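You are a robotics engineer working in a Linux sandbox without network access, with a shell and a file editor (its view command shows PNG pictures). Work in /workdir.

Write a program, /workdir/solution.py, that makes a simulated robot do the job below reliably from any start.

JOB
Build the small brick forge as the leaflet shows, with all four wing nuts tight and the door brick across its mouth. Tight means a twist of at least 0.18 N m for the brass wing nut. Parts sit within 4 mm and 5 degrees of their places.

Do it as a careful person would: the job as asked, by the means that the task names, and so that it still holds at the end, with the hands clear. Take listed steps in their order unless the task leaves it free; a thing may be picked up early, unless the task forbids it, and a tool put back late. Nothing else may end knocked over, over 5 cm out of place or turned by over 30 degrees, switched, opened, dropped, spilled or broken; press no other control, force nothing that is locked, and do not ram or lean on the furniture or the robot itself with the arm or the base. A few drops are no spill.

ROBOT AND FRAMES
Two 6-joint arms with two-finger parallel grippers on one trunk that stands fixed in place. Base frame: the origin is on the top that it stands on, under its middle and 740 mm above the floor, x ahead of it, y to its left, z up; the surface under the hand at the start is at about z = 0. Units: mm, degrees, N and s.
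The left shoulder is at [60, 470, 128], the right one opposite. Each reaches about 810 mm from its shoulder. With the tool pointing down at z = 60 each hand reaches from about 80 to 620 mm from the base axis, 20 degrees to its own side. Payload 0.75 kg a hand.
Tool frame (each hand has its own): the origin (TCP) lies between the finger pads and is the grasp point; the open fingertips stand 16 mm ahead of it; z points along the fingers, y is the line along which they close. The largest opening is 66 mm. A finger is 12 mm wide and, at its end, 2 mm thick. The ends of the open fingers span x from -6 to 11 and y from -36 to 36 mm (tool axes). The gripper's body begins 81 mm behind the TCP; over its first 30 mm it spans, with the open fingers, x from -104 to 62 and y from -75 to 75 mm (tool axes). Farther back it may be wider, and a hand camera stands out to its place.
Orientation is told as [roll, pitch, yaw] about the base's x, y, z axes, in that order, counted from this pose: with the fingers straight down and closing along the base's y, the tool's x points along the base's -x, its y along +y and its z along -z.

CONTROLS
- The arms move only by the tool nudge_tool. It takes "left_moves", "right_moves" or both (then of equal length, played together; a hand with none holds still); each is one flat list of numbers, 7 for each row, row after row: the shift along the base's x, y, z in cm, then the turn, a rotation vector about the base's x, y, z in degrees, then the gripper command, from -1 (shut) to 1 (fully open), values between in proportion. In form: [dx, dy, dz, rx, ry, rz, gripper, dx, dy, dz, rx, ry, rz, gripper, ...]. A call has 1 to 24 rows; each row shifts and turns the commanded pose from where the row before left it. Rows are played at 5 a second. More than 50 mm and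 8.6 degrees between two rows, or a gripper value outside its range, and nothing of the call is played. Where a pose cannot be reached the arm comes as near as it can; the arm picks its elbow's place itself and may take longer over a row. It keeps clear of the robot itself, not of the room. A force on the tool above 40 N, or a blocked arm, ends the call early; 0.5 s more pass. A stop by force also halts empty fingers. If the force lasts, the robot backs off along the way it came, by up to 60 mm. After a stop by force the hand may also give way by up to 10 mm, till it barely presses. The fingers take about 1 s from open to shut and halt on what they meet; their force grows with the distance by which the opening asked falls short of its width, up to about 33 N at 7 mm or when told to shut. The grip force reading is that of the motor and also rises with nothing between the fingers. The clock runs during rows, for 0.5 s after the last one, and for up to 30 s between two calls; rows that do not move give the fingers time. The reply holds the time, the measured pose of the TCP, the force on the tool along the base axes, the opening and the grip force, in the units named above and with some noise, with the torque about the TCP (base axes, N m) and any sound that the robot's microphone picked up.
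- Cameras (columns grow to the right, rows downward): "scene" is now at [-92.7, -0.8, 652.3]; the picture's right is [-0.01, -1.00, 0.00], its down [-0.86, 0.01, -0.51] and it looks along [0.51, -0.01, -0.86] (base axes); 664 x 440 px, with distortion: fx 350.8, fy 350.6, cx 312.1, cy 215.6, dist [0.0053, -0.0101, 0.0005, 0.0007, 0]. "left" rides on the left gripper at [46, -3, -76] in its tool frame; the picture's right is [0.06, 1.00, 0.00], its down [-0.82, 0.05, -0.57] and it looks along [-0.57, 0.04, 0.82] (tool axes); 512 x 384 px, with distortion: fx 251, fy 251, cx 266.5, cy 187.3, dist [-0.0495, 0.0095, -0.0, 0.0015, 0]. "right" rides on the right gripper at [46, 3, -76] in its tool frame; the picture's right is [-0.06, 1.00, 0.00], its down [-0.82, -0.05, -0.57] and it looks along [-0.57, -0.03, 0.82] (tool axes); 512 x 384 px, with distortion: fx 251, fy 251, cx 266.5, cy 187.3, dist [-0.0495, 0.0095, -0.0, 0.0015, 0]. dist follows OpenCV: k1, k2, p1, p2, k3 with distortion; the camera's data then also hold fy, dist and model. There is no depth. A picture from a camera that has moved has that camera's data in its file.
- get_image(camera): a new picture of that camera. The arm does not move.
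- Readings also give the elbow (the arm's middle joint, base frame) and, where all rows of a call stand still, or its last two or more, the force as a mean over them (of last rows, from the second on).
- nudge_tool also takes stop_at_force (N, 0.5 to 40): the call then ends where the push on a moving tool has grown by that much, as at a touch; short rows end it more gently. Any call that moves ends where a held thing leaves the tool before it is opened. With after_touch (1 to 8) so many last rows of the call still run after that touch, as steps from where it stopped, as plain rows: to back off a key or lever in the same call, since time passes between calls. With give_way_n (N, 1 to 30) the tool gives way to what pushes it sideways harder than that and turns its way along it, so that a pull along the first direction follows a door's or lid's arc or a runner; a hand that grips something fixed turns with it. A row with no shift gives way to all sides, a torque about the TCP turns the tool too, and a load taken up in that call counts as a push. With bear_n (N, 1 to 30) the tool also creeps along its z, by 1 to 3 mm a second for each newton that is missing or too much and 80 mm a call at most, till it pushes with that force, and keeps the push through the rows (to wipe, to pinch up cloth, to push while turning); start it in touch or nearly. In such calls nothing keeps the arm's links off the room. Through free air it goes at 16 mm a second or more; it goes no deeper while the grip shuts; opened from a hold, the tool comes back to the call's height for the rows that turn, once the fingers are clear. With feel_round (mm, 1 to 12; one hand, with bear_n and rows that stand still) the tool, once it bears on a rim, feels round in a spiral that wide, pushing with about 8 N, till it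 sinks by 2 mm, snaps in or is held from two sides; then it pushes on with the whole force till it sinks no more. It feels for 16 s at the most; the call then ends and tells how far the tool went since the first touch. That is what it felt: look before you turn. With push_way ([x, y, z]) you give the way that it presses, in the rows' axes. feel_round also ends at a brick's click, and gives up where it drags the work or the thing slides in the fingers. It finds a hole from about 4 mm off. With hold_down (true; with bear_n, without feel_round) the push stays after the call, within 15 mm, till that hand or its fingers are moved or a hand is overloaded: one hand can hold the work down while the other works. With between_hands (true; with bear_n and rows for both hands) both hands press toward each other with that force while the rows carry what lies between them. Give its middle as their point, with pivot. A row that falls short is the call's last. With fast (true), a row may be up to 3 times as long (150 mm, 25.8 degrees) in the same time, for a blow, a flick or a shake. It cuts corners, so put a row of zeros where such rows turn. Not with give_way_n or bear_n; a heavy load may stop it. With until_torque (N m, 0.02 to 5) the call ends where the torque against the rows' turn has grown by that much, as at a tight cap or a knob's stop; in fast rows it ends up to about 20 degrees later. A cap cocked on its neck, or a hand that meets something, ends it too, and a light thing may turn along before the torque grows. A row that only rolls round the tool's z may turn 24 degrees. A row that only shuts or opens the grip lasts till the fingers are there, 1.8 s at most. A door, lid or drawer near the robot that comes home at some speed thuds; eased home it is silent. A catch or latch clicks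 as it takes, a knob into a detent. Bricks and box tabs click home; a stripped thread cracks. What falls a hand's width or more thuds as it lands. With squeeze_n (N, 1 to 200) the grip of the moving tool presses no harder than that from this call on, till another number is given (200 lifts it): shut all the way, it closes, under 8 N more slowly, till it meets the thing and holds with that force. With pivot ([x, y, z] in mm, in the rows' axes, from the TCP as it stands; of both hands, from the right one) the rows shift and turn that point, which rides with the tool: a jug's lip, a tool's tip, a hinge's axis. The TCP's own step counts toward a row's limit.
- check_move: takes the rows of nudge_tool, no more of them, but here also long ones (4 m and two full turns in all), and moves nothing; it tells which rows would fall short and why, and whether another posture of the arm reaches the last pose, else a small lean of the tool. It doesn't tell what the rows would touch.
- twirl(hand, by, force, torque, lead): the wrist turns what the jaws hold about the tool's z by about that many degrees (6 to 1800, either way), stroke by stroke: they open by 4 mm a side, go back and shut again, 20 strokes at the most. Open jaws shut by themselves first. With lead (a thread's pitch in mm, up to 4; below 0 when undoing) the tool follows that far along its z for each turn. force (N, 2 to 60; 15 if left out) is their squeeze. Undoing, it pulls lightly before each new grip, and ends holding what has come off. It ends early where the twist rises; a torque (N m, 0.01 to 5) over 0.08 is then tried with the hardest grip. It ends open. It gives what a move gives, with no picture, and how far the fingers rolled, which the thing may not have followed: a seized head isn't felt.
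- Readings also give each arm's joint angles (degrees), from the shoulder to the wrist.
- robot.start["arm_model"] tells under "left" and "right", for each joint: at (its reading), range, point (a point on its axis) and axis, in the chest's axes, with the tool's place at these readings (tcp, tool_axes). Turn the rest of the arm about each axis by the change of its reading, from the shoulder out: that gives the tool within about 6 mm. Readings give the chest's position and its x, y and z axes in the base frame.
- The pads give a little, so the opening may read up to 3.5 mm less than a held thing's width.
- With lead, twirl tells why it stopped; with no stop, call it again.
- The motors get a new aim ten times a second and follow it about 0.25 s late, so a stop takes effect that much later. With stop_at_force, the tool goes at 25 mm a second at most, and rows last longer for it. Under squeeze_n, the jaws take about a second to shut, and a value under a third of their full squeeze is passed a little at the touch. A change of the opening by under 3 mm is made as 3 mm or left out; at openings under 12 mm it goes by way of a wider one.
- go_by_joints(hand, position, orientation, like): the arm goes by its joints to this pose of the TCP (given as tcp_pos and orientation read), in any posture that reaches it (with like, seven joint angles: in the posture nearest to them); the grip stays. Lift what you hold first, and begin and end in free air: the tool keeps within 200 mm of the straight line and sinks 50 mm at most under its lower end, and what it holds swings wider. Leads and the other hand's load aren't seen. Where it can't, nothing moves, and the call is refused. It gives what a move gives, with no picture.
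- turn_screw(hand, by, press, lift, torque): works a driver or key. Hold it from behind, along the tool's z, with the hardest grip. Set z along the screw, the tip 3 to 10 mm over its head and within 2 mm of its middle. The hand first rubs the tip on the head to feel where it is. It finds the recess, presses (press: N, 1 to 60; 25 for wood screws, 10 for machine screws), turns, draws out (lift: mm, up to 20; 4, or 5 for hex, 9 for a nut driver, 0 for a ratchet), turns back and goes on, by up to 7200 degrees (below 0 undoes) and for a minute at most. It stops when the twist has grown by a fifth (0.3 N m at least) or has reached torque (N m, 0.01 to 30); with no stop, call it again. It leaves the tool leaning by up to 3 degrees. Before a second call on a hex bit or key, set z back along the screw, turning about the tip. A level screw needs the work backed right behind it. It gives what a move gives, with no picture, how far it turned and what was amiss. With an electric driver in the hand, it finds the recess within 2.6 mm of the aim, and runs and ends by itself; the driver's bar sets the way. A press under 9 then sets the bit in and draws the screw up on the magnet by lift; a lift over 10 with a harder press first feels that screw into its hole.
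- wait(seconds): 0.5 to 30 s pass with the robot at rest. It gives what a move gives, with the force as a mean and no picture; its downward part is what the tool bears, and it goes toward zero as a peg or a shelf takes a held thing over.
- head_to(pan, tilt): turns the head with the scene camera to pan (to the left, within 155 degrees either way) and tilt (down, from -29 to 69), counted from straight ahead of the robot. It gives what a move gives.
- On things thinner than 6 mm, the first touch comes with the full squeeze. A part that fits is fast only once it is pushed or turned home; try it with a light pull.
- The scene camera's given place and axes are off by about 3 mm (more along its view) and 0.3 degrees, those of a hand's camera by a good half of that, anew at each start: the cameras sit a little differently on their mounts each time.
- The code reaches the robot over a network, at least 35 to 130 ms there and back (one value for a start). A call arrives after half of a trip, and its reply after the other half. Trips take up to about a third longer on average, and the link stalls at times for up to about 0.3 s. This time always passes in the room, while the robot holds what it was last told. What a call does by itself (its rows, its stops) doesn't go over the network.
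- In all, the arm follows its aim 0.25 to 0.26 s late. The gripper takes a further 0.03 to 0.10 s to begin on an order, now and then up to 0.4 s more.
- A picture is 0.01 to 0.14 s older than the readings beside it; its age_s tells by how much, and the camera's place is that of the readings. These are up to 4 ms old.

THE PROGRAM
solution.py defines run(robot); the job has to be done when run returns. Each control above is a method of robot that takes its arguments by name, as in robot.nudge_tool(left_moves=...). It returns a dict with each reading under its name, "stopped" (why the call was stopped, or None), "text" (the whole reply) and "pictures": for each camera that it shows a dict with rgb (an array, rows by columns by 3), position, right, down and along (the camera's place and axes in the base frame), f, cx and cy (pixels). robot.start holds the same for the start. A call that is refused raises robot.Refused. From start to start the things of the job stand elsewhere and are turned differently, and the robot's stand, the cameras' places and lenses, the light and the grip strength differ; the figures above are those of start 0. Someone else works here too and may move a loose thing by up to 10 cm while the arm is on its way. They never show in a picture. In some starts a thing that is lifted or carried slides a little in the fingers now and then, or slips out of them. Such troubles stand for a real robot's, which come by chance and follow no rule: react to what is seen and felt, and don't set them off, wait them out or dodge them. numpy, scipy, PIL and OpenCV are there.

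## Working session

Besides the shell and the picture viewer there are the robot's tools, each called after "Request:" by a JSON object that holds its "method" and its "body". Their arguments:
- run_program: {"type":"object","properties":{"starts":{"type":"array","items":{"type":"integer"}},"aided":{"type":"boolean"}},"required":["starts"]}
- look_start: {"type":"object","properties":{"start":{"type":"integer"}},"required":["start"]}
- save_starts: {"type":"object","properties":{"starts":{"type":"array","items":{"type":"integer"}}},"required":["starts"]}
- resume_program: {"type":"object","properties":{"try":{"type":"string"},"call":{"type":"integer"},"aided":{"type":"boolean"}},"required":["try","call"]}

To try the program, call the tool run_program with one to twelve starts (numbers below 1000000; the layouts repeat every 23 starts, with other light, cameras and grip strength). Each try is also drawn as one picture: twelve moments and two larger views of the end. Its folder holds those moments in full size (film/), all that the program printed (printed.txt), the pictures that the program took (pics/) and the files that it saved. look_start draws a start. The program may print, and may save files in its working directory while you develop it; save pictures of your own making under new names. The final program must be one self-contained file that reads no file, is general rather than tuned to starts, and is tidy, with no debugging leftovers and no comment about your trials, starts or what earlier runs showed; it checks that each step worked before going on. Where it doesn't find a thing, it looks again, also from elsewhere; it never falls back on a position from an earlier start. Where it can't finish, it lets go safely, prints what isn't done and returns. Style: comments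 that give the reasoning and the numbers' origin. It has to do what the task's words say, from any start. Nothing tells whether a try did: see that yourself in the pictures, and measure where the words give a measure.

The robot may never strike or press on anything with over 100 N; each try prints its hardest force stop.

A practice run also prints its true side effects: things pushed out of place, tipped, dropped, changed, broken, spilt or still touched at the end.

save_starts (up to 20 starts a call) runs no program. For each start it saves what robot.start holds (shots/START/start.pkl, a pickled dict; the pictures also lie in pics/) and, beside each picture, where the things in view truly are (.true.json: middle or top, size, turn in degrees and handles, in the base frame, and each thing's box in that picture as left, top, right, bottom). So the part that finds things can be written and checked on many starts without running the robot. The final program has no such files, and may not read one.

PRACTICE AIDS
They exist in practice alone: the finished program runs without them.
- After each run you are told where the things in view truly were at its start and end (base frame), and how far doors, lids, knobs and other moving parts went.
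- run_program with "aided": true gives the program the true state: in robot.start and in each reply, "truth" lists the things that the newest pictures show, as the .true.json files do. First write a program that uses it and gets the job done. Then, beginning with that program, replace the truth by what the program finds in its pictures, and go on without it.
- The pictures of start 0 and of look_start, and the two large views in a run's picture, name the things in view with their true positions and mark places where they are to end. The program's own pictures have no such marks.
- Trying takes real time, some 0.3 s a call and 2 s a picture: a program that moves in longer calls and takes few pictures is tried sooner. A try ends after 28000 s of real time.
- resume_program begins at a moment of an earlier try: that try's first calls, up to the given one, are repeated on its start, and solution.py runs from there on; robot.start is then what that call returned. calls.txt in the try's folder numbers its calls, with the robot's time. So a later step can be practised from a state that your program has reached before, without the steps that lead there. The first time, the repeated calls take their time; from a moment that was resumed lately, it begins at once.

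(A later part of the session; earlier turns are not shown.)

```bash
cd /workdir; wc -l src/*; ls runs | tail -15; cat dev/FAULTS; cat dev/mk.sh
```

```text
    12 src/00_head.py
   213 src/10_geometry.py
    85 src/20_parts.py
   130 src/30_picture.py
   311 src/40_arm.py
   466 src/50_world.py
   427 src/60_plan.py
   195 src/70_job.py
   304 src/75_hands.py
   213 src/80_steps.py
  2356 total
032_start136
033_start124
034_start124
035_start139
035_start140
035_start141
035_start142
035_start143
035_start144
035_start146
035_start149
035_start151
035_start153
035_start157
035_start160
{139:{16:(0,0,0)},141:{14:(3,4,0)},142:{15:(6,4,0)},143:{9:(10,10,0)},144:{7:(8,5,0)},146:{5:(-15,10,0)},149:{4:(10,-8,0)}}
#!/bin/bash
# mk.sh [LAST] [experiment]  -> development build;  mk.sh final -> clean build
cd /workdir
python3 - "$@" <<'P'
import glob,sys
src='\n\n'.join(open(f).read().rstrip('\n')+'\n' for f in sorted(glob.glob('src/*.py')))
if sys.argv[1:2]!=['final']:
    src+=f"\nLAST={sys.argv[1] if len(sys.argv)>1 else 99}\nEXPERIMENT={('/workdir/dev/'+sys.argv[2] if len(sys.argv)>2 else None)!r}\n"+open('dev/harness.py').read()
open('solution.py','w').write(src);compile(src,'s','exec')
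P
```

```bash
cd /workdir; cat src/00_head.py src/10_geometry.py src/20_parts.py
```

```text
import collections
import functools
import itertools
import math
import types

import cv2
import numpy as np
from numpy.linalg import norm
from scipy.linalg import block_diag
from scipy.spatial.transform import Rotation

# ---------------------------------------------------------------------------
# Geometry. A pose is a 4x4 matrix; a twist is [shift (mm), rotation vector (rad)].
# ---------------------------------------------------------------------------

X, Y, Z = np.eye(3)
DEG = math.pi / 180


def rot(vec):
    return cv2.Rodrigues(np.asarray(vec, float))[0]


def rotvec(R):
    return Rotation.from_matrix(R).as_rotvec()


def pose(p=(0, 0, 0), R=None):
    T = np.eye(4)
    T[:3, 3] = p
    if R is not None:
        T[:3, :3] = R
    return T


def turn(axis, degrees):
    return pose(R=rot(np.asarray(axis, float) * degrees * DEG))


def flat(x, y, z, yaw):
    """The pose of a level thing at (x, y, z), turned by yaw degrees."""
    return pose((x, y, z)) @ turn(Z, yaw)


def raised(T, height):
    return pose(Z * height) @ T


def about(T, degrees):
    """A turn about the upright line through a pose."""
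    return pose(T[:3, 3]) @ turn(Z, degrees) @ pose(-T[:3, 3])


def inv(T):
    return pose(-T[:3, :3].T @ T[:3, 3], T[:3, :3].T)


def move(T, P):
    return np.asarray(P, float) @ T[:3, :3].T + T[:3, 3]


def move_many(poses, P):
    return P @ np.swapaxes(poses[..., :3, :3], -1, -2) + poses[..., None, :3, 3]


def twisted(T, twist):
    """T shifted, and turned about its own origin, in the axes of its parent frame."""
    return pose(T[:3, 3] + twist[:3], rot(twist[3:]) @ T[:3, :3])


def twist_between(A, B):
    return np.r_[B[:3, 3] - A[:3, 3], rotvec(B[:3, :3] @ A[:3, :3].T)]


def gap(A, B):
    """The distance (mm) and the angle (degrees) between two poses."""
    t = twist_between(A, B)
    return norm(t[:3]), norm(t[3:]) / DEG


def heading_of(v):
    return math.atan2(v[1], v[0]) / DEG


def yaw_of(T):
    return heading_of(T[:3, 0])


def tilt_of(T):
    return math.acos(min(1.0, max(-1.0, T[2, 2]))) / DEG


def unit(v):
    return v / np.maximum(norm(v, axis=-1, keepdims=True), 1e-12)


def skew(v):
    return np.array([[0, -v[2], v[1]], [v[2], 0, -v[0]], [-v[1], v[0], 0]])


def lever(centre, R=np.eye(3)):
    """Turns a twist about a centre, in the axes R, into one about the origin."""
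    return np.block([[R, skew(centre) @ R], [0 * R, R]])


def twisted_many(T, twists):
    poses = np.tile(T, (len(twists), 1, 1))
    poses[:, :3, :3] = Rotation.from_rotvec(twists[:, 3:]).as_matrix() @ T[:3, :3]
    poses[:, :3, 3] += twists[:, :3]
    return poses


def spread(mm, degrees):
    """The covariance of a twist; each of the two is one standard deviation or three."""
    return np.diag(np.r_[np.broadcast_to(mm, 3), np.broadcast_to(degrees, 3) * DEG] ** 2)


class Solid:
    """A convex body between two polygons with the same number of corners."""

    def __init__(self, lower, upper, step=5.0):
        lower, upper = np.asarray(lower, float), np.asarray(upper, float)
        n = len(lower)
        self.corners = np.vstack([lower, upper])
        self.middle = self.corners.mean(0)
        after = np.roll(np.arange(n), -1)
        sides = np.cross(lower[after] - lower, upper - lower)
        caps = [np.cross(c[1] - c[0], c[2] - c[1]) for c in (lower, upper)]
        normals = unit(np.vstack([sides, caps]))
        on_face = np.vstack([lower, lower[:1], upper[:1]])
        self.normals = normals * np.sign(((on_face - self.middle) * normals).sum(1))[:, None]
        self.offsets = (self.normals * on_face).sum(1)
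        # Points along the edges, each with its direction and the normals of the two faces.
        self.edges = []
        for i in range(n):
            for a, b, other in ((lower[i], lower[after[i]], n), (upper[i], upper[after[i]], n + 1),
                                (lower[i], upper[i], (i - 1) % n)):
                count = max(1, round(norm(b - a) / step))
                for s in (np.arange(count) + 0.5) / count:
                    self.edges.append([a + s * (b - a), unit(b - a), self.normals[i], self.normals[other]])

    def hides(self, eye, P, slack):
        """Which of the points lie more than slack behind where their line of sight enters the body."""
        ray = P - eye
        length = norm(ray, axis=1)
        along = ray @ self.normals.T / length[:, None]
        room = self.offsets - 0.05 - self.normals @ eye
        reach = room / np.where(np.abs(along) < 1e-9, 1e-9, along)
        enter = np.where(along < 0, reach, 0).max(1)
        leave = np.where(along >= 0, reach, np.inf).min(1)
        return (enter < leave) & (enter < length - slack)


def box(xs, ys, zs, step=5.0):
    ring = [(xs[0], ys[0]), (xs[1], ys[0]), (xs[1], ys[1]), (xs[0], ys[1])]
    return Solid([(*c, zs[0]) for c in ring], [(*c, zs[1]) for c in ring], step)


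def block(length, width, height):
    return box((-length / 2, length / 2), (-width / 2, width / 2), (-height / 2, height / 2))


def shifted(solid, T, step=5.0):
    return Solid(*np.split(move(T, solid.corners), 2), step)


def cone(x, y, zs, radii, step=5.0, sides=16):
    angles = np.arange(sides) * 2 * math.pi / sides
    # The polygon is widened to the mean width of the circle that it stands for.
    wide = math.pi / sides / math.sin(math.pi / sides)
    rings = [np.c_[x + wide * r * np.cos(angles), y + wide * r * np.sin(angles), np.full(sides, z)]
             for z, r in zip(zs, radii)]
    return Solid(*rings, step)


class Shape:
    """What a camera sees of a thing: convex solids, and the rims of holes (x, y, z, radius, side).
    At the heights in seams two solids join smoothly, without an edge."""

    def __init__(self, solids, holes=(), seams=()):
        self.solids = solids
        rows = [edge for solid in solids for edge in solid.edges]
        on_solids = len(rows)
        for x, y, z, radius, side in holes:
            for a in np.arange(16) * math.pi / 8:
                out = np.array([math.cos(a), math.sin(a), 0])
                rows.append([np.array([x, y, z]) + radius * out, np.cross(Z, out), side * Z, side * Z])
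        self.rim = np.arange(len(rows)) >= on_solids
        self.points, self.tangents, self.face_a, self.face_b = np.array(rows).transpose(1, 0, 2)
        self.face_a[np.isin(self.points[:, 2], seams)] = self.face_b[np.isin(self.points[:, 2], seams)] = 0
        # Faces less than 30 degrees apart stand for a round surface: it shows only as an outline.
        self.round = ((self.face_a * self.face_b).sum(1) > math.cos(30 * DEG)) & ~self.rim
        self.corners = np.vstack([s.corners for s in solids])
        self.low, self.high = self.corners.min(0), self.corners.max(0)
        self.middle = (self.low + self.high) / 2
        self.radius = norm(self.corners - self.middle, axis=1).max()
        self.skin = np.vstack([self.corners, self.points[~self.rim]])
        self.normals = np.vstack([s.normals for s in solids])
        self.offsets = np.concatenate([s.offsets for s in solids])
        self.firsts = np.cumsum([0] + [len(s.offsets) for s in solids[:-1]])

    def facing(self, eye, rows=slice(None)):
        """Which edge points show from an eye (or from each of several eyes)."""
        sight = unit(eye[..., None, :] - self.points[rows])
        a, b = (sight * self.face_a[rows]).sum(-1), (sight * self.face_b[rows]).sum(-1)
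        return np.where(self.round[rows], (a > 0) != (b > 0), np.maximum(a, b) > 0.03)

    def distance(self, P):
        """A lower bound on the distance of points from the shape; below 0 inside it."""
        return np.maximum.reduceat(P @ self.normals.T - self.offsets, self.firsts, axis=1).min(1)


def clearance(a, A, b, B, enough):
    """The room between two shapes at the poses A and B; only values under enough are exact."""
    room = norm(move(A, a.middle) - move(B, b.middle)) - a.radius - b.radius
    if room >= enough:
        return room
    room = enough
    for one, other, T in ((a, b, inv(B) @ A), (b, a, inv(A) @ B)):
        P = move(T, one.skin)
        P = P[((P > other.low - enough) & (P < other.high + enough)).all(1)]
        if len(P):
            room = min(room, other.distance(P).min())
    return room
# ---------------------------------------------------------------------------
# The parts and their places. Sizes (mm) are measured on the parts, places on the leaflet.
# The forge's frame lies on the table midway between the four rods; x runs from mouth to back.
# ---------------------------------------------------------------------------

FLOOR, ROD_TOP, STRAP_TOP = 38.0, 148.0, 139.0
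RODS = [(x, y) for x in (51.0, -51.0) for y in (59.0, -59.0)]


class Kind:
    """A sort of thing: its shape, the colour of its first solid, and the ways it can lie on the table."""

    def __init__(self, name, count, colour, shape, rests, same=()):
        self.name, self.count, self.colour, self.shape = name, count, colour, shape
        self.rests = rests
        self.upright = rests[0]  # how it is put down for another grip
        self.righted = None  # let go from here, it drops from its side onto its foot
        self.same = [np.eye(4), *same]  # turns that leave it looking and working the same
        first = shape.solids[0]
        picks = first.corners[:: max(1, len(first.corners) // 8)]
        self.core = np.vstack([first.middle + s * (picks - first.middle) for s in (0.35, 0.75)])
        self.marks = []  # further colours that it is known by, each with the points that have it
        self.beyond = np.zeros((0, 3))  # points just past its ends, where its colour must have stopped


def brick(name, count, size, holes=(), bore=0.0, colour="grey"):
    rims = [(x, 0, side * size[2] / 2, bore / 2, side) for x in holes for side in (1, -1)]
    rests = [pose((0, 0, size[2] / 2)), pose((0, 0, size[1] / 2)) @ turn(X, 90)]
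    kind = Kind(name, count, colour, Shape([block(*size)], rims), rests, [turn(axis, 180) for axis in (Z, X, Y)])
    tilt = math.atan2(size[1], size[2]) - 12 * DEG  # 12 degrees past its balance
    kind.righted = pose(Z * (1 + (size[1] * math.sin(tilt) + size[2] * math.cos(tilt)) / 2), rot(X * tilt))
    kind.beyond = np.array([(side * (size[0] / 2 + 0.55 * size[2] + 5), y, 0) for side in (1, -1) for y in (-6, 6)])
    return kind


def wing(side):
    outline = [(5.6, 2.5), (11.6, 4.1), (15.9, 9.9), (16.5, 14.6), (14, 17.6), (10, 16.3), (5.4, 7.2)]
    return Solid(*[[(side * x, y, z) for x, z in outline] for y in (-1.6, 1.6)], step=2.0)


BASE = Kind("base", 1, "red", Shape(
    [box((-115, 84), (-85, 85), (18.5, FLOOR)), box((-135.5, 91.5), (-95, 95), (14, 18.5)),
     box((-119, -115), (-85, 85), (18.5, 46))] + [cone(x, y, (FLOOR, ROD_TOP), (3, 3), 6) for x, y in RODS]),
    [np.eye(4)])
WALL = brick("wall brick", 4, (152, 36, 32), (51, -51), 8)
SHORT = brick("short brick", 2, (78, 36, 32))
ROOF = brick("roof brick", 2, (154, 50, 32), (59, -59), 8)
SOCKET = brick("burner brick", 1, (154, 48, 56), (0,), 23.4)
STRAP = brick("strap", 2, (150, 25, 5), (59, -59), 7.5, "dark")
STRAP.rests = [pose((0, 0, 14.5)), pose((0, 0, 2.5))]  # on the rack's bars, or on the table
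STRAP.upright, STRAP.righted = STRAP.rests[1], None
DOOR = Kind("door brick", 1, "red", Shape(
    [box((-55, 55), (-16, 16), (0, 50)), cone(0, 0, (50, 61), (4, 4)), cone(0, 0, (61, 73), (9.4, 9.4))]),
    [np.eye(4), pose((0, 30, 16)) @ turn(X, 90)], [turn(Z, 180)])
COLLAR = 50.0  # the underside of the burner's collar, from its foot
BURNER = Kind("burner", 1, "grey", Shape(
    [cone(0, 0, zs, radii, sides=24) for zs, radii in (
        ((0, COLLAR), (10.5, 10.5)), ((COLLAR, 57.5), (17.5, 17.5)), ((57.5, 99.5), (10.5, 10.5)), ((99.5, 115.5), (10.5, 19)),
        ((115.5, 127), (19, 19)), ((127, 135), (6, 6)), ((135, 147), (3.7, 3.7)))], seams=(0.0, 99.5, 115.5)),
    [np.eye(4), pose((0, 73, 16.5)) @ turn(X, 88.7)])
BURNER.core = np.array([(0, 0, z) for z in (54, 65, 80, 95, 105)] + [(x, y, 118) for x in (-9, 9) for y in (-9, 9)])
# Standing, its steel mirrors the table; then the brass nipple gives it away.
BURNER.marks = [("brass", np.array([(0, 0, z) for z in (131, 135, 139, 143)]))]
# A wing nut lies on its wings and the rim of its boss, or stands on its boss.
NUT_LYING, NUT_STANDING = pose((0, 7, 8.3)) @ turn(X, 112), np.eye(4)
NUT = Kind("wing nut", 4, "brass", Shape([cone(0, 0, (0, 8.5), (7, 5.9), 9), wing(1), wing(-1)],
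                                         [(0, 0, 0, 3.6, -1), (0, 0, 8.5, 3.15, 1)]),
           [NUT_LYING, NUT_STANDING], [turn(Z, 180)])
NUT.upright, NUT.righted = NUT_STANDING, pose((0, 0, 3.2)) @ turn(X, 20)
NUT.core = np.array([(side * x, 0, z) for side in (1, -1) for x, z in ((4, 2), (4, 6), (8, 7), (11, 9), (12, 14), (14, 12))])
# Things that only have to be avoided: the leaflet, which leans back, and the burner's wooden holder.
LEAFLET = Kind("leaflet", 1, "grey", Shape([shifted(box((0, 3), (-210, 210), (0, 300)), pose((0, 0, 6)) @ turn(Y, 30), 15)]), [np.eye(4)])
HOLDER = Kind("holder", 1, "wood", Shape([box((-35, 35), (-35, 35), (0, 45))], [(0, 0, 45, 12, 1)]), [np.eye(4)])
KINDS = [BASE, LEAFLET, HOLDER, WALL, SHORT, ROOF, STRAP, NUT, SOCKET, BURNER, DOOR]
UNGUIDED = (SHORT, SOCKET, DOOR)  # no rod or hole leads these to their places

# The leaflet's steps 2 to 11, each part with its pose in the forge's frame.
STEPS = (
    [(WALL, flat(0, y, 54, 0)) for y in (59, -59)] + [(SHORT, flat(58, 0, 54, 90))]
    + [(WALL, flat(0, y, 86, 0)) for y in (59, -59)] + [(SHORT, flat(58, 0, 86, 90))]
    + [(ROOF, flat(x, 0, 118, 90)) for x in (51, -51)]
    + [(STRAP, flat(x, 0, 136.5, 90)) for x in (51, -51)]
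    + [(NUT, flat(x, y, STRAP_TOP, 0)) for x, y in RODS]
    + [(SOCKET, flat(0, 0, 130, 90)), (BURNER, flat(0, 0, 158 - COLLAR, 0)), (DOOR, flat(-95, 0, FLOOR, 90))]
)
```

```bash
cd /workdir; cat src/30_picture.py src/40_arm.py
```

```text
# ---------------------------------------------------------------------------
# Pictures: the lens model, and finding the edges of known shapes.
# ---------------------------------------------------------------------------


class Picture:
    def __init__(self, data):
        self.rgb = np.asarray(data["rgb"])
        self.height, self.width = self.rgb.shape[:2]
        self.f = np.array([data["f"], data.get("fy", data["f"])], float)
        self.centre = np.array([data["cx"], data["cy"]], float)
        self.dist = np.asarray(data.get("dist", np.zeros(5)), float)
        u, _, v = np.linalg.svd(np.array([data["right"], data["down"], data["along"]], float).T)
        self.told = pose(data["position"], u @ v)
        # Edges are sought in the root of the brightness and in two colour differences, which are
        # weighted up: a shaded brick is as dark as the table, but greyer.
        root = np.sqrt(self.rgb.astype(np.float32) + 6)
        mix = np.array([[1 / 3, 1 / 3, 1 / 3], [0.8, 0, -0.8], [-0.6, 1.2, -0.6]], np.float32)
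        self.tones = cv2.GaussianBlur(root @ mix.T, (0, 0), 0.6)
        self.maps = {}
        self.colours = {}
        self.robot = np.zeros((self.height, self.width), np.uint8)  # 1 where the robot is in the way

    def project(self, Q):
        """The pixels of points given in the camera's frame."""
        k1, k2, p1, p2, k3 = self.dist
        depth = np.maximum(Q[..., 2], 1.0)
        x, y = np.clip(Q[..., 0] / depth, -2, 2), np.clip(Q[..., 1] / depth, -2, 2)
        r2 = x * x + y * y
        gain = 1 + r2 * (k1 + r2 * (k2 + r2 * k3))
        u = x * gain + 2 * p1 * x * y + p2 * (r2 + 2 * x * x)
        v = y * gain + p1 * (r2 + 2 * y * y) + 2 * p2 * x * y
        return np.stack([u, v], -1) * self.f + self.centre

    def slopes(self, Q):
        """How the pixels of these points change with them: N x 2 x 3."""
        here = self.project(Q)
        return np.stack([(self.project(Q + 0.05 * e) - here) / 0.05 for e in np.eye(3)], -1)

    def rays(self, pixels):
        K = np.array([[self.f[0], 0, self.centre[0]], [0, self.f[1], self.centre[1]], [0, 0, 1]])
        flat_points = cv2.undistortPoints(np.asarray(pixels, float).reshape(-1, 1, 2), K, self.dist)[:, 0]
        return np.c_[flat_points, np.ones(len(flat_points))]

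    def inside(self, pixels, border=3):
        return ((pixels >= border) & (pixels <= np.array([self.width, self.height]) - 1 - border)).all(-1)

    def sample(self, image, pixels):
        pixels = pixels.astype(np.float32)
        return cv2.remap(image, pixels[..., 0], pixels[..., 1], cv2.INTER_LINEAR, borderMode=cv2.BORDER_REPLICATE)

    def pick(self, image, pixels, *layer):
        """The values of the nearest pixels; 0 outside the picture."""
        u = np.clip(pixels[..., 0] + 0.5, 0, self.width - 1).astype(int)
        v = np.clip(pixels[..., 1] + 0.5, 0, self.height - 1).astype(int)
        return image[(*layer, v, u)] * self.inside(pixels, 0)

    def clear(self, pixels):
        return self.inside(pixels) & (self.pick(self.robot, pixels) == 0)

    def paint(self, mask, Q, rim=0, value=1):
        """Marks the outline of a convex body, given by its corners in the camera's frame."""
        if Q[:, 2].max() > 20:
            hull = cv2.convexHull(np.round(self.project(Q)).astype(np.int32))
            cv2.fillConvexPoly(mask, hull, value)
            cv2.polylines(mask, [hull], True, value, 2 * rim + 1)

    def sort_colours(self, table_pixels):
        """Evidence (0 to 1) for each colour, judged against the table, which takes out the camera's cast."""
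        logs = np.log(cv2.GaussianBlur(self.rgb.astype(np.float32), (0, 0), 0.8) + 8)
        red, green, blue = logs.transpose(2, 0, 1)
        tints = np.dstack([red - blue, green - (red + blue) / 2, green])
        table = np.stack([self.pick(tints[..., i], table_pixels) for i in range(3)], 1)
        if len(table) > 20:
            tints -= np.median(table[table[:, 0] >= np.percentile(table[:, 0], 75) - 0.15], 0)
        else:
            tints -= [0.46, 0.07, 4.65]  # the table under ordinary light
        warm, yellow, light = tints.transpose(2, 0, 1)
        # Against the table, bricks and steel are 0.2 to 0.4 less warm, the red bricks 0.2 warmer
        # and 0.03 less yellow, brass 0.1 to 0.3 yellower; the table itself scatters by 0.04 and 0.01.
        grey = np.clip((-warm - 0.08) / 0.1, 0, 1)
        brass = np.clip((yellow - 0.045) / 0.05, 0, 1)
        reddish = np.clip((warm - 3 * yellow - 0.1) / 0.12, 0, 1) * (1 - brass) * (warm > 0)
        glint = np.clip((light - 0.4) / 0.2, 0, 1) * (cv2.dilate(brass, np.ones((7, 7))) > 0.9)
        self.colours = {"grey": grey, "red": reddish, "brass": np.maximum(brass, glint),
                        "dark": grey * np.clip((0.5 - light) / 0.4, 0, 1),
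                        "wood": np.clip((yellow - 0.005) / 0.02, 0, 1) * (1 - brass) * np.clip((light + 0.3) / 0.3, 0, 1)}

    def find_edges(self, pixels, normals, reach):
        """For each point the offset along its normal to the likeliest edge, and that edge's strength."""
        steps = np.arange(-math.ceil(reach) - 1.5, math.ceil(reach) + 2, 0.5)
        line = pixels[:, None] + steps[None, :, None] * normals[:, None]
        sideways = normals[:, None, ::-1] * [1, -1]
        profile = sum(self.sample(self.tones, line + s * sideways) for s in (-1, 0, 1)) / 3
        slope = norm(profile[:, 2:] - profile[:, :-2], axis=2)
        left, middle, right = slope[:, :-2], slope[:, 1:-1], slope[:, 2:]
        steps = steps[2:-2]
        peak = (middle >= left) & (middle > right)
        merit = peak * np.minimum(middle, 1.0) * np.exp(-0.5 * (steps / (0.7 * reach)) ** 2)
        rows, best = np.arange(len(pixels)), merit.argmax(1)
        a, b, c = left[rows, best], middle[rows, best], right[rows, best]
        fine = np.clip(0.25 * (c - a) / np.maximum(2 * b - a - c, 1e-6), -0.25, 0.25)
        return steps[best] + fine, b * peak[rows, best]

    def edge_maps(self, blur):
        """Eight maps, one for each direction, of how near a pixel is to an edge across that direction."""
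        if "sharp" not in self.maps:
            gx, gy = (cv2.Sobel(self.tones, cv2.CV_32F, *d) / 8 for d in ((1, 0), (0, 1)))
            xx, yy, xy = (gx * gx).sum(2), (gy * gy).sum(2), (gx * gy).sum(2)
            strength = np.clip((np.sqrt(xx + yy) - 0.12) / 0.45, 0, 1)
            double = np.arctan2(2 * xy, xx - yy)
            self.maps["sharp"] = [strength * np.maximum(np.cos(double - k * math.pi / 4), 0) ** 2 for k in range(8)]
        if blur not in self.maps:
            size = 2 * round(0.7 * blur) + 1
            disc = cv2.getStructuringElement(cv2.MORPH_ELLIPSE, (size, size))
            self.maps[blur] = np.array([cv2.GaussianBlur(cv2.dilate(m.astype(np.float32), disc), (0, 0), 0.6 * blur)
                                        for m in self.maps["sharp"]])
        return self.maps[blur]

    def edge_support(self, pixels, normals, blur):
        """Edge evidence (0 to 1) at pixels (... x N x 2) for edges with these normals."""
        way = np.round(np.arctan2(normals[..., 1], normals[..., 0]) / (math.pi / 8)).astype(int) % 8
        return self.pick(self.edge_maps(blur), pixels, way)

    def outline(self, shape, poses, rows):
        """Pixels and normals of a shape's edge points, for one pose in the camera's frame or many."""
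        R = np.swapaxes(poses[..., :3, :3], -1, -2)
        Q, D = shape.points[rows] @ R + poses[..., None, :3, 3], shape.tangents[rows] @ R
        along = unit(D[..., :2] * Q[..., 2:] - Q[..., :2] * D[..., 2:])
        return self.project(Q), along[..., ::-1] * [1, -1], Q
# ---------------------------------------------------------------------------
# An arm: its chain, its errors, its bulk, and moving it in spite of the joints' friction.
# Joint angles are in degrees and turn the same way for both arms.
# ---------------------------------------------------------------------------

# Link sizes as arm_model gives them.
UPPER_ARM, FOREARM, HAND = np.array([59.55, 0, 300.0]), 300.0, 199.7
# The joints' ranges less some room for corrections. The elbow and the wrist stay bent, and
# one way only, so that each pose has one posture and no path meets a singularity.
STRAIGHT = 11.2  # the elbow's angle when the arm is stretched
LOW = np.array([-150, -95, 27, -165, 18, -168.0])
HIGH = np.array([150, 67, 168, 165, 122, 168.0])
# On the way the elbow stays bent by this much: the rows' errors of a few mm must not stretch the arm.
BENT = 38.0
# A joint stops within about this of where its friction should stop it.
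SCATTER = np.array([0.06, 0.18, 0.12, 0.06, 0.07, 0.07])
OPEN = 66.0
TIPS = 16 * Z  # the point between the fingertips, in the tool's frame
UNTURNED = np.diag([-1.0, 1, -1])  # the tool's axes at orientation [0, 0, 0]
# The two edges of a finger that outline it for the hand's camera, from its pad, in the tool's axes.
FINGER_EDGES = (((-0.06, -0.75, 16.27), (-28.12, 6.71, -65.53)), ((7.1, 2.65, 20.24), (17.44, 24.49, -31.09)))


def chain(q):
    """The tool's pose from the shoulder, and each joint's axis and a point on it."""
    a = np.asarray(q) * DEG
    turret = rot(Z * a[0])
    elbow = turret @ rot(Y * a[1]) @ UPPER_ARM
    forearm = turret @ rot(Y * (a[1] + a[2] - math.pi / 2))
    wrist = elbow + FOREARM * forearm[:, 0]
    fork = forearm @ rot(X * a[3]) @ rot(Y * a[4])
    tool = pose(wrist + HAND * fork[:, 0], fork @ rot(X * a[5]) @ rot(Y * math.pi / 2))
    axes = np.array([Z, turret[:, 1], turret[:, 1], forearm[:, 0], fork[:, 1], fork[:, 0]])
    return tool, axes, np.array([0 * Z, 0 * Z, elbow, wrist, wrist, wrist])


def aim_for(q, ways=0):
    """The aims that just move the joints on from q in these ways (1, -1, or 0 to rest). Weight pulls
    a joint off its aim, and friction holds it within a band; at the shoulder both grow with the reach."""
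    out = norm(chain(q)[2][3, :2]) / 500
    return q + [0, -1.1 * out, -0.45, 0, 0, 0] + ways * np.array([0.17, 0.35 + 0.45 * out, 0.42, 0.15, 0.24, 0.2])


def solve_chain(T):
    """The angles that bring the tool to a pose given from the shoulder; a straight arm if it is too far."""
    wrist = T[:3, 3] - HAND * T[:3, 2]
    upper, crook = norm(UPPER_ARM), math.atan2(UPPER_ARM[0], UPPER_ARM[2])
    bend = math.acos(min(1, max(-1, (wrist @ wrist - upper ** 2 - FOREARM ** 2) / (2 * upper * FOREARM))))
    swing = math.atan2(wrist[1], wrist[0])
    lean = (math.atan2(math.hypot(wrist[0], wrist[1]), wrist[2]) - crook
            - math.atan2(FOREARM * math.sin(bend), upper + FOREARM * math.cos(bend)))
    M = (rot(Z * swing) @ rot(Y * (lean + bend + crook - math.pi / 2))).T @ T[:3, :3] @ rot(-Y * math.pi / 2)
    return np.array([swing, lean, bend + crook, math.atan2(M[1, 0], -M[2, 0]),
                     math.acos(min(1, max(-1, M[0, 0]))), math.atan2(M[0, 1], M[0, 2])]) / DEG


@functools.lru_cache(None)
def gripper(width):
    """The rail, racks, camera, bracket, motor and fingers in the tool's frame, measured on pictures of a hand."""
    bracket = [[(x, -y, front), (x, y, front), (x, y, back), (x, -y, back)]
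               for x, y, front, back in ((-32, 76, -81, -112), (-110, 29, -100, -150))]
    solids = [box((-32, 32), (-76, 76), (-112, -81), 9), box((-18, 18), (-32, 32), (-81, -72), 9),
              box((32, 63), (-20, 20), (-110, -76), 9), Solid(*bracket, 10), box((-36, 36), (-46, 46), (-190, -112), 15)]
    for s in (1, -1):
        def ring(x, y, z):
            return [(a * x, s * (width / 2 + b), z) for a, b in ((-1, y[0]), (1, y[0]), (1, y[1]), (-1, y[1]))]
        solids += [Solid(ring(6, (0, 2.5), 16), ring(30, (3, 26), -52)), Solid(ring(30, (3, 26), -52), ring(30, (3, 36), -81), 9)]
    return Shape(solids)


def finger_outlines(width):
    """Convex clouds, in the tool's frame, that cover what the hand's camera sees of the fingers."""
    blade = [(6.7, -0.7, 16.8), (-4.5, -0.7, 16), (6.7, 2.5, 16.8), (12.5, 4, -31), (13.5, 27, -33), (-30, 5, -54), (-30, 40, -60)]
    knuckle = [(x, y, z) for x, z in ((17, -40), (28, -48), (28, -60), (18, -62)) for y in (4, 19)]
    root = [(x, y, z) for x, z in ((19, -58), (-30, -54), (-30, -72), (19, -70)) for y in (4.5, 28)]
    return [(np.array(cloud) + Y * width / 2) * [1, s, 1] for cloud in (blade, knuckle, root) for s in (1, -1)]


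def find_mount(picture, mount, width, random):
    """Where a hand's camera truly sits, from the outline of its own fingers, and how much of that outline fits."""
    sides = [(np.array(edge) + Y * width / 2) * [1, s, 1] for edge in FINGER_EDGES for s in (1, -1)]
    edges = types.SimpleNamespace(points=np.vstack([a + np.linspace(0.05, 0.85, 20)[:, None] * (b - a) for a, b in sides]),
                                  tangents=np.repeat([unit(b - a) for a, b in sides], 20, axis=0))
    for mm, blur in ((2.2, 6), (0.8, 3), (0.4, 1.5)):
        mounts = twisted_many(mount, random.normal(size=(2000, 6)) * [mm, mm, mm, 0, 0, 0])
        pixels, normals, _ = picture.outline(edges, np.linalg.inv(mounts), slice(None))
        mount = mounts[picture.edge_support(pixels, normals, blur).mean(1).argmax()]
    for reach in (3, 2, 1.5):
        pixels, normals, Q = picture.outline(edges, inv(mount), slice(None))
        offsets, strengths = picture.find_edges(pixels, normals, reach)
        weights = np.clip((strengths - 0.15) / 0.4, 0, 1) / (1 + (offsets / (0.25 * reach)) ** 2) ** 2
        A = -np.einsum("ni,nij->nj", normals, picture.slopes(Q)) @ mount[:3, :3].T
        mount = pose(np.linalg.solve(A.T @ (A * weights[:, None]) + np.eye(3), A.T @ (weights * offsets))) @ mount
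    return mount, np.sort((weights > 0.2).reshape(4, -1).mean(1))[1]


class Trouble(Exception):
    """A step did not come off as planned."""


class Missing(Trouble):
    """A part is nowhere to be seen."""


class Arm:
    ERRORS = 18  # joint offsets, the shoulder's twist, and a twist of the tool that fades as the arm moves on

    def __init__(self, robot, side):
        self.robot, self.side = robot, side
        self.shoulder = np.array([60.0, 470.0 if side == "left" else -470.0, 128.0])
        self.offsets, self.mounting, self.drift = np.zeros(6), np.zeros(6), np.zeros(6)
        self.at = None  # where these errors lie in the world's state
        self.read(robot.start)
        self.forget_aim()
        self.opening = OPEN
        self.load, self.grip = None, None

    def forget_aim(self):
        """Rows only shift the robot's commanded pose, which is never told. It is guessed, as joint angles."""
        self.aim, self.aim_spread = aim_for(self.q), np.diag((4 * SCATTER) ** 2)

    def read(self, reply):
        R = Rotation.from_euler("xyz", reply[self.side + "_orientation"], degrees=True).as_matrix()
        self.told = pose(reply[self.side + "_tcp_pos"], R @ UNTURNED)
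        self.q = solve_chain(pose(-self.shoulder) @ self.told)
        self.width = reply[self.side + "_width"]
        self.reply = reply

    def root(self):
        return twisted(pose(self.shoulder), self.mounting)

    def tool_at(self, q):
        """Where the tool truly is when the joints read q."""
        return twisted(self.root() @ chain(q + self.offsets)[0], self.drift)

    @property
    def T(self):
        return self.tool_at(self.q)

    def angles_for(self, T):
        return solve_chain(inv(self.root()) @ twisted(T, -self.drift)) - self.offsets

    def reach(self, T):
        """The readings at which the tool is truly at T, or None where it cannot get there."""
        q = self.angles_for(T)
        return q if (q > LOW).all() and (q < HIGH).all() else None

    def joint_twists(self, q):
        """The tool's twist about the origin for one degree of each joint."""
        _, axes, points = chain(q + self.offsets)
        root = self.root()
        axes = axes @ root[:3, :3].T
        return np.vstack([np.cross(move(root, points), axes).T, axes.T]) * DEG

    def slopes(self, size):
        J = np.zeros((6, size))
        J[:, self.at] = np.hstack([self.joint_twists(self.q), lever(self.shoulder), lever(self.T[:3, 3])])
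        return J

    def correct(self, step):
        self.offsets, self.mounting, self.drift = np.split(np.r_[self.offsets, self.mounting, self.drift] + step, 3)

    def balls(self, q):
        """The middles of balls of 45 mm radius that cover the upper arm, forearm and wrist."""
        tool, _, points = chain(q)
        elbow, wrist = points[2], points[3]
        return self.shoulder + np.vstack([np.linspace(0.4 * elbow, elbow, 4), np.linspace(elbow, wrist, 8)[1:],
                                          wrist + 45 * tool[:3, 2]])

    def call(self, name, **arguments):
        reply = getattr(self.robot, name)(**arguments)
        self.read(reply)
        return reply

    def play(self, aims, pace=40.0, rests=1, **options):
        """Takes the joints' aim through a list of angles, at most pace mm a row. Returns why it stopped early."""
        rows, here = [], self.aim
        for aim in aims:
            far, angle = np.max([gap(chain(here + (aim - here) * s)[0], chain(here + (aim - here) * (s + 0.1))[0])
                                 for s in (0, 0.45, 0.9)], 0) * 10
            rolling = np.abs(aim - here)[:5].max() < 1e-6
            # The straighter the elbow, the larger the force that its friction at speed is taken for.
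            elbow_pace = 14 * math.sin(np.clip(min(here[2], aim[2]) - STRAIGHT, 12, 90) * DEG)
            count = math.ceil(max(1, far / pace, angle / (min(20, pace / 2) if rolling else min(7.8, pace / 3)),
                                  abs(aim[2] - here[2]) / elbow_pace))
            poses = [chain(q)[0] for q in np.linspace(here, aim, count + 1)]
            rows += [twist_between(a, b) / [10, 10, 10, DEG, DEG, DEG] for a, b in zip(poses, poses[1:])]
            here = aim
        # Each row is carried out with an error of about 0.5 mm, which stays in the commanded pose.
        wander = np.linalg.inv(lever(-self.tool_at(here)[:3, 3]) @ self.joint_twists(np.maximum(here, LOW - 10)))
        self.aim, self.aim_spread = here, self.aim_spread + len(rows) * wander @ spread(0.5, 0.06) @ wander.T
        rows += [np.zeros(6)] * rests
        for first in range(0, len(rows), 24):
            moves = [float(v) for row in rows[first:first + 24] for v in (*row, 2 * self.opening / OPEN - 1)]
            reply = self.call("nudge_tool", **{self.side + "_moves": moves}, **options)
            if reply["stopped"] or "out of reach" in reply["text"]:
                self.forget_aim()  # the robot goes on from about where the arm is
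                return reply["stopped"] or "out of reach"
        return None

    def follow(self, path, pace=40.0, free=True):
        """Leads the joints along a list of angles, each with its aim ahead by its friction."""
        aims, ways = [], np.zeros(6)
        for last, q in zip([self.q, *path], path):
            before, ways = ways, np.clip((q - last) / 0.04, -1, 1)
            if pace < 20 and np.abs(aim_for(q, ways) - aim_for(q, before)).max() > 0.2:
                aims.append(aim_for(last, ways))
            aims.append(aim_for(q, ways))
        stopped = self.play(aims, pace)
        if stopped:
            raise Trouble(f"the {self.side} arm was stopped: {stopped}")
        if free:
            self.learn_aim(self.q - last, ways, len(path) == 1)

    def learn_aim(self, step, ways, single):
        """A joint that has moved has its aim at the edge of its band; one that stuck has it inside."""
        moved = (np.abs(step) > 0.12) & (single | (step * ways > 0))
        inside = np.clip(self.aim, aim_for(self.q, -0.7), aim_for(self.q, 0.7))
        stuck = ~moved & (np.abs(ways) == 1) & single
        off = np.where(moved, aim_for(self.q, np.sign(step)), inside) - self.aim
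        H, S = np.eye(6)[moved | stuck], self.aim_spread
        gain = S @ H.T @ np.linalg.inv(H @ (S + np.diag(0.5 * SCATTER ** 2)) @ H.T)
        self.aim, self.aim_spread = self.aim + gain @ H @ off, S - gain @ H @ S + np.diag(0.3 * SCATTER ** 2)

    def miss(self, goal, point=(0, 0, 0)):
        """The twist from the tool to a goal, told at a point of the tool's frame."""
        return twist_between(self.T @ pose(point), goal @ pose(point))

    def settle(self, goal, slack, point=(0, 0, 0), tries=8):
        """Brings the tool to a pose. slack is the miss that is just allowed at the point, for each
        part of a twist (mm, degrees). Returns the miss as a multiple of the slack."""
        weights = 1 / (np.asarray(slack, float) * [1, 1, 1, DEG, DEG, DEG])
        for attempt in range(tries + 1):
            miss = weights * self.miss(goal, point)
            # Friction alone reads up to 9 N upward; more than 16 means that the hand rests on something.
            if np.abs(miss).max() < 1 or attempt == tries or self.reply[self.side + "_contact_force"][2] > 16:
                return np.abs(miss).max()
            J = weights[:, None] * lever(-move(self.T, point)) @ self.joint_twists(self.q)
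            # Each joint that is moved adds its own scatter, so only those are moved that earn it.
            best, step = np.inf, None
            for chosen in itertools.islice(itertools.product((False, True), repeat=6), 1, None):
                chosen = np.array(chosen)
                part = np.linalg.lstsq(J[:, chosen], miss, rcond=None)[0]
                cost = ((miss - J[:, chosen] @ part) ** 2).sum() + ((J * SCATTER)[:, chosen] ** 2).sum() + (part ** 2).sum() / 50
                if cost < best:
                    best, step = cost, np.zeros(6)
                    step[chosen] = part
            self.follow([self.q + step])

    def line(self, goal, step=12.0):
        """The angles along a straight line from the tool to a pose."""
        here = self.T
        twist = twist_between(here, goal)
        count = max(1, math.ceil(max(norm(twist[:3]), 200 * norm(twist[3:])) / step))
        return [self.angles_for(twisted(here, twist * (i + 1) / count)) for i in range(count)]

    def arc(self, centre, goal):
        """The angles along a way to a pose that swings round the upright line through a centre."""
        angle = twist_between(self.T, goal)[5] / DEG
        rest = twist_between(self.T, about(centre, -angle) @ goal)
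        shares = np.linspace(0, 1, 2 + int(abs(angle) / 10))[1:]
        return [self.angles_for(about(centre, angle * s) @ twisted(self.T, rest * s)) for s in shares]

    def dipped(self, q, depth):
        """The angles after the tool has sunk by a depth with the shoulder's pitch alone. The other
        joints then stay held by their friction, so this short move adds no sideways scatter."""
        twist = lever(-self.tool_at(q)[:3, 3]) @ self.joint_twists(q)[:, 1]
        return q - np.eye(6)[1] * depth / twist[2]

    def short_of(self, T, depth):
        """The pose from which a dip by this depth ends at T."""
        return self.tool_at(self.dipped(self.angles_for(T), -depth))

    def dip(self, depth, pace=9.0, free=False):
        self.follow([self.dipped(self.q, depth)], pace, free)

    def roll(self, angle, **options):
        """Turns the last joint alone to an angle. Returns why it stopped early."""
        return self.play([np.r_[self.aim[:5], angle]], **options)

    def set_aim(self, aim):
        """Goes to an aim that is told outright, which clears what the rows' errors have added up to."""
        T = pose(self.shoulder) @ chain(aim)[0]
        mirror = [-1, 1, 1, -1, 1, -1] if self.side == "left" else 1
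        try:
            stopped = self.call("go_by_joints", hand=self.side, position=T[:3, 3].tolist(), like=np.insert(aim * mirror, 2, 0).tolist(),
                                orientation=Rotation.from_matrix(T[:3, :3] @ UNTURNED).as_euler("xyz", degrees=True).tolist())["stopped"]
            self.forget_aim()
            self.aim = self.aim if stopped else aim
        except self.robot.Refused:
            stopped = self.play([np.r_[aim[:5], self.aim[5]], aim])
        if stopped:
            raise Trouble(f"the {self.side} arm was stopped: {stopped}")

    def bend_elbow(self):
        """From straight the elbow might bend either way, so the wrist is drawn in with the posture told."""
        if self.reply[self.side + "_joint angles"][3] < STRAIGHT + 9:
            inward = unit(self.shoulder - move(self.told, -HAND * Z))
            self.set_aim(aim_for(solve_chain(pose(10 * inward + 5 * Z - self.shoulder) @ self.told)))

    @property
    def twist(self):
        """The torque (N m) with which the hand turns something clockwise."""
        return -self.told[:3, 2] @ self.reply[self.side + "_wrist_torque"]

    def is_empty(self):
        return self.width < self.opening + 3

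    def set_opening(self, width):
        self.opening = min(OPEN, max(0.0, width))
        self.play([], rests=2)
```

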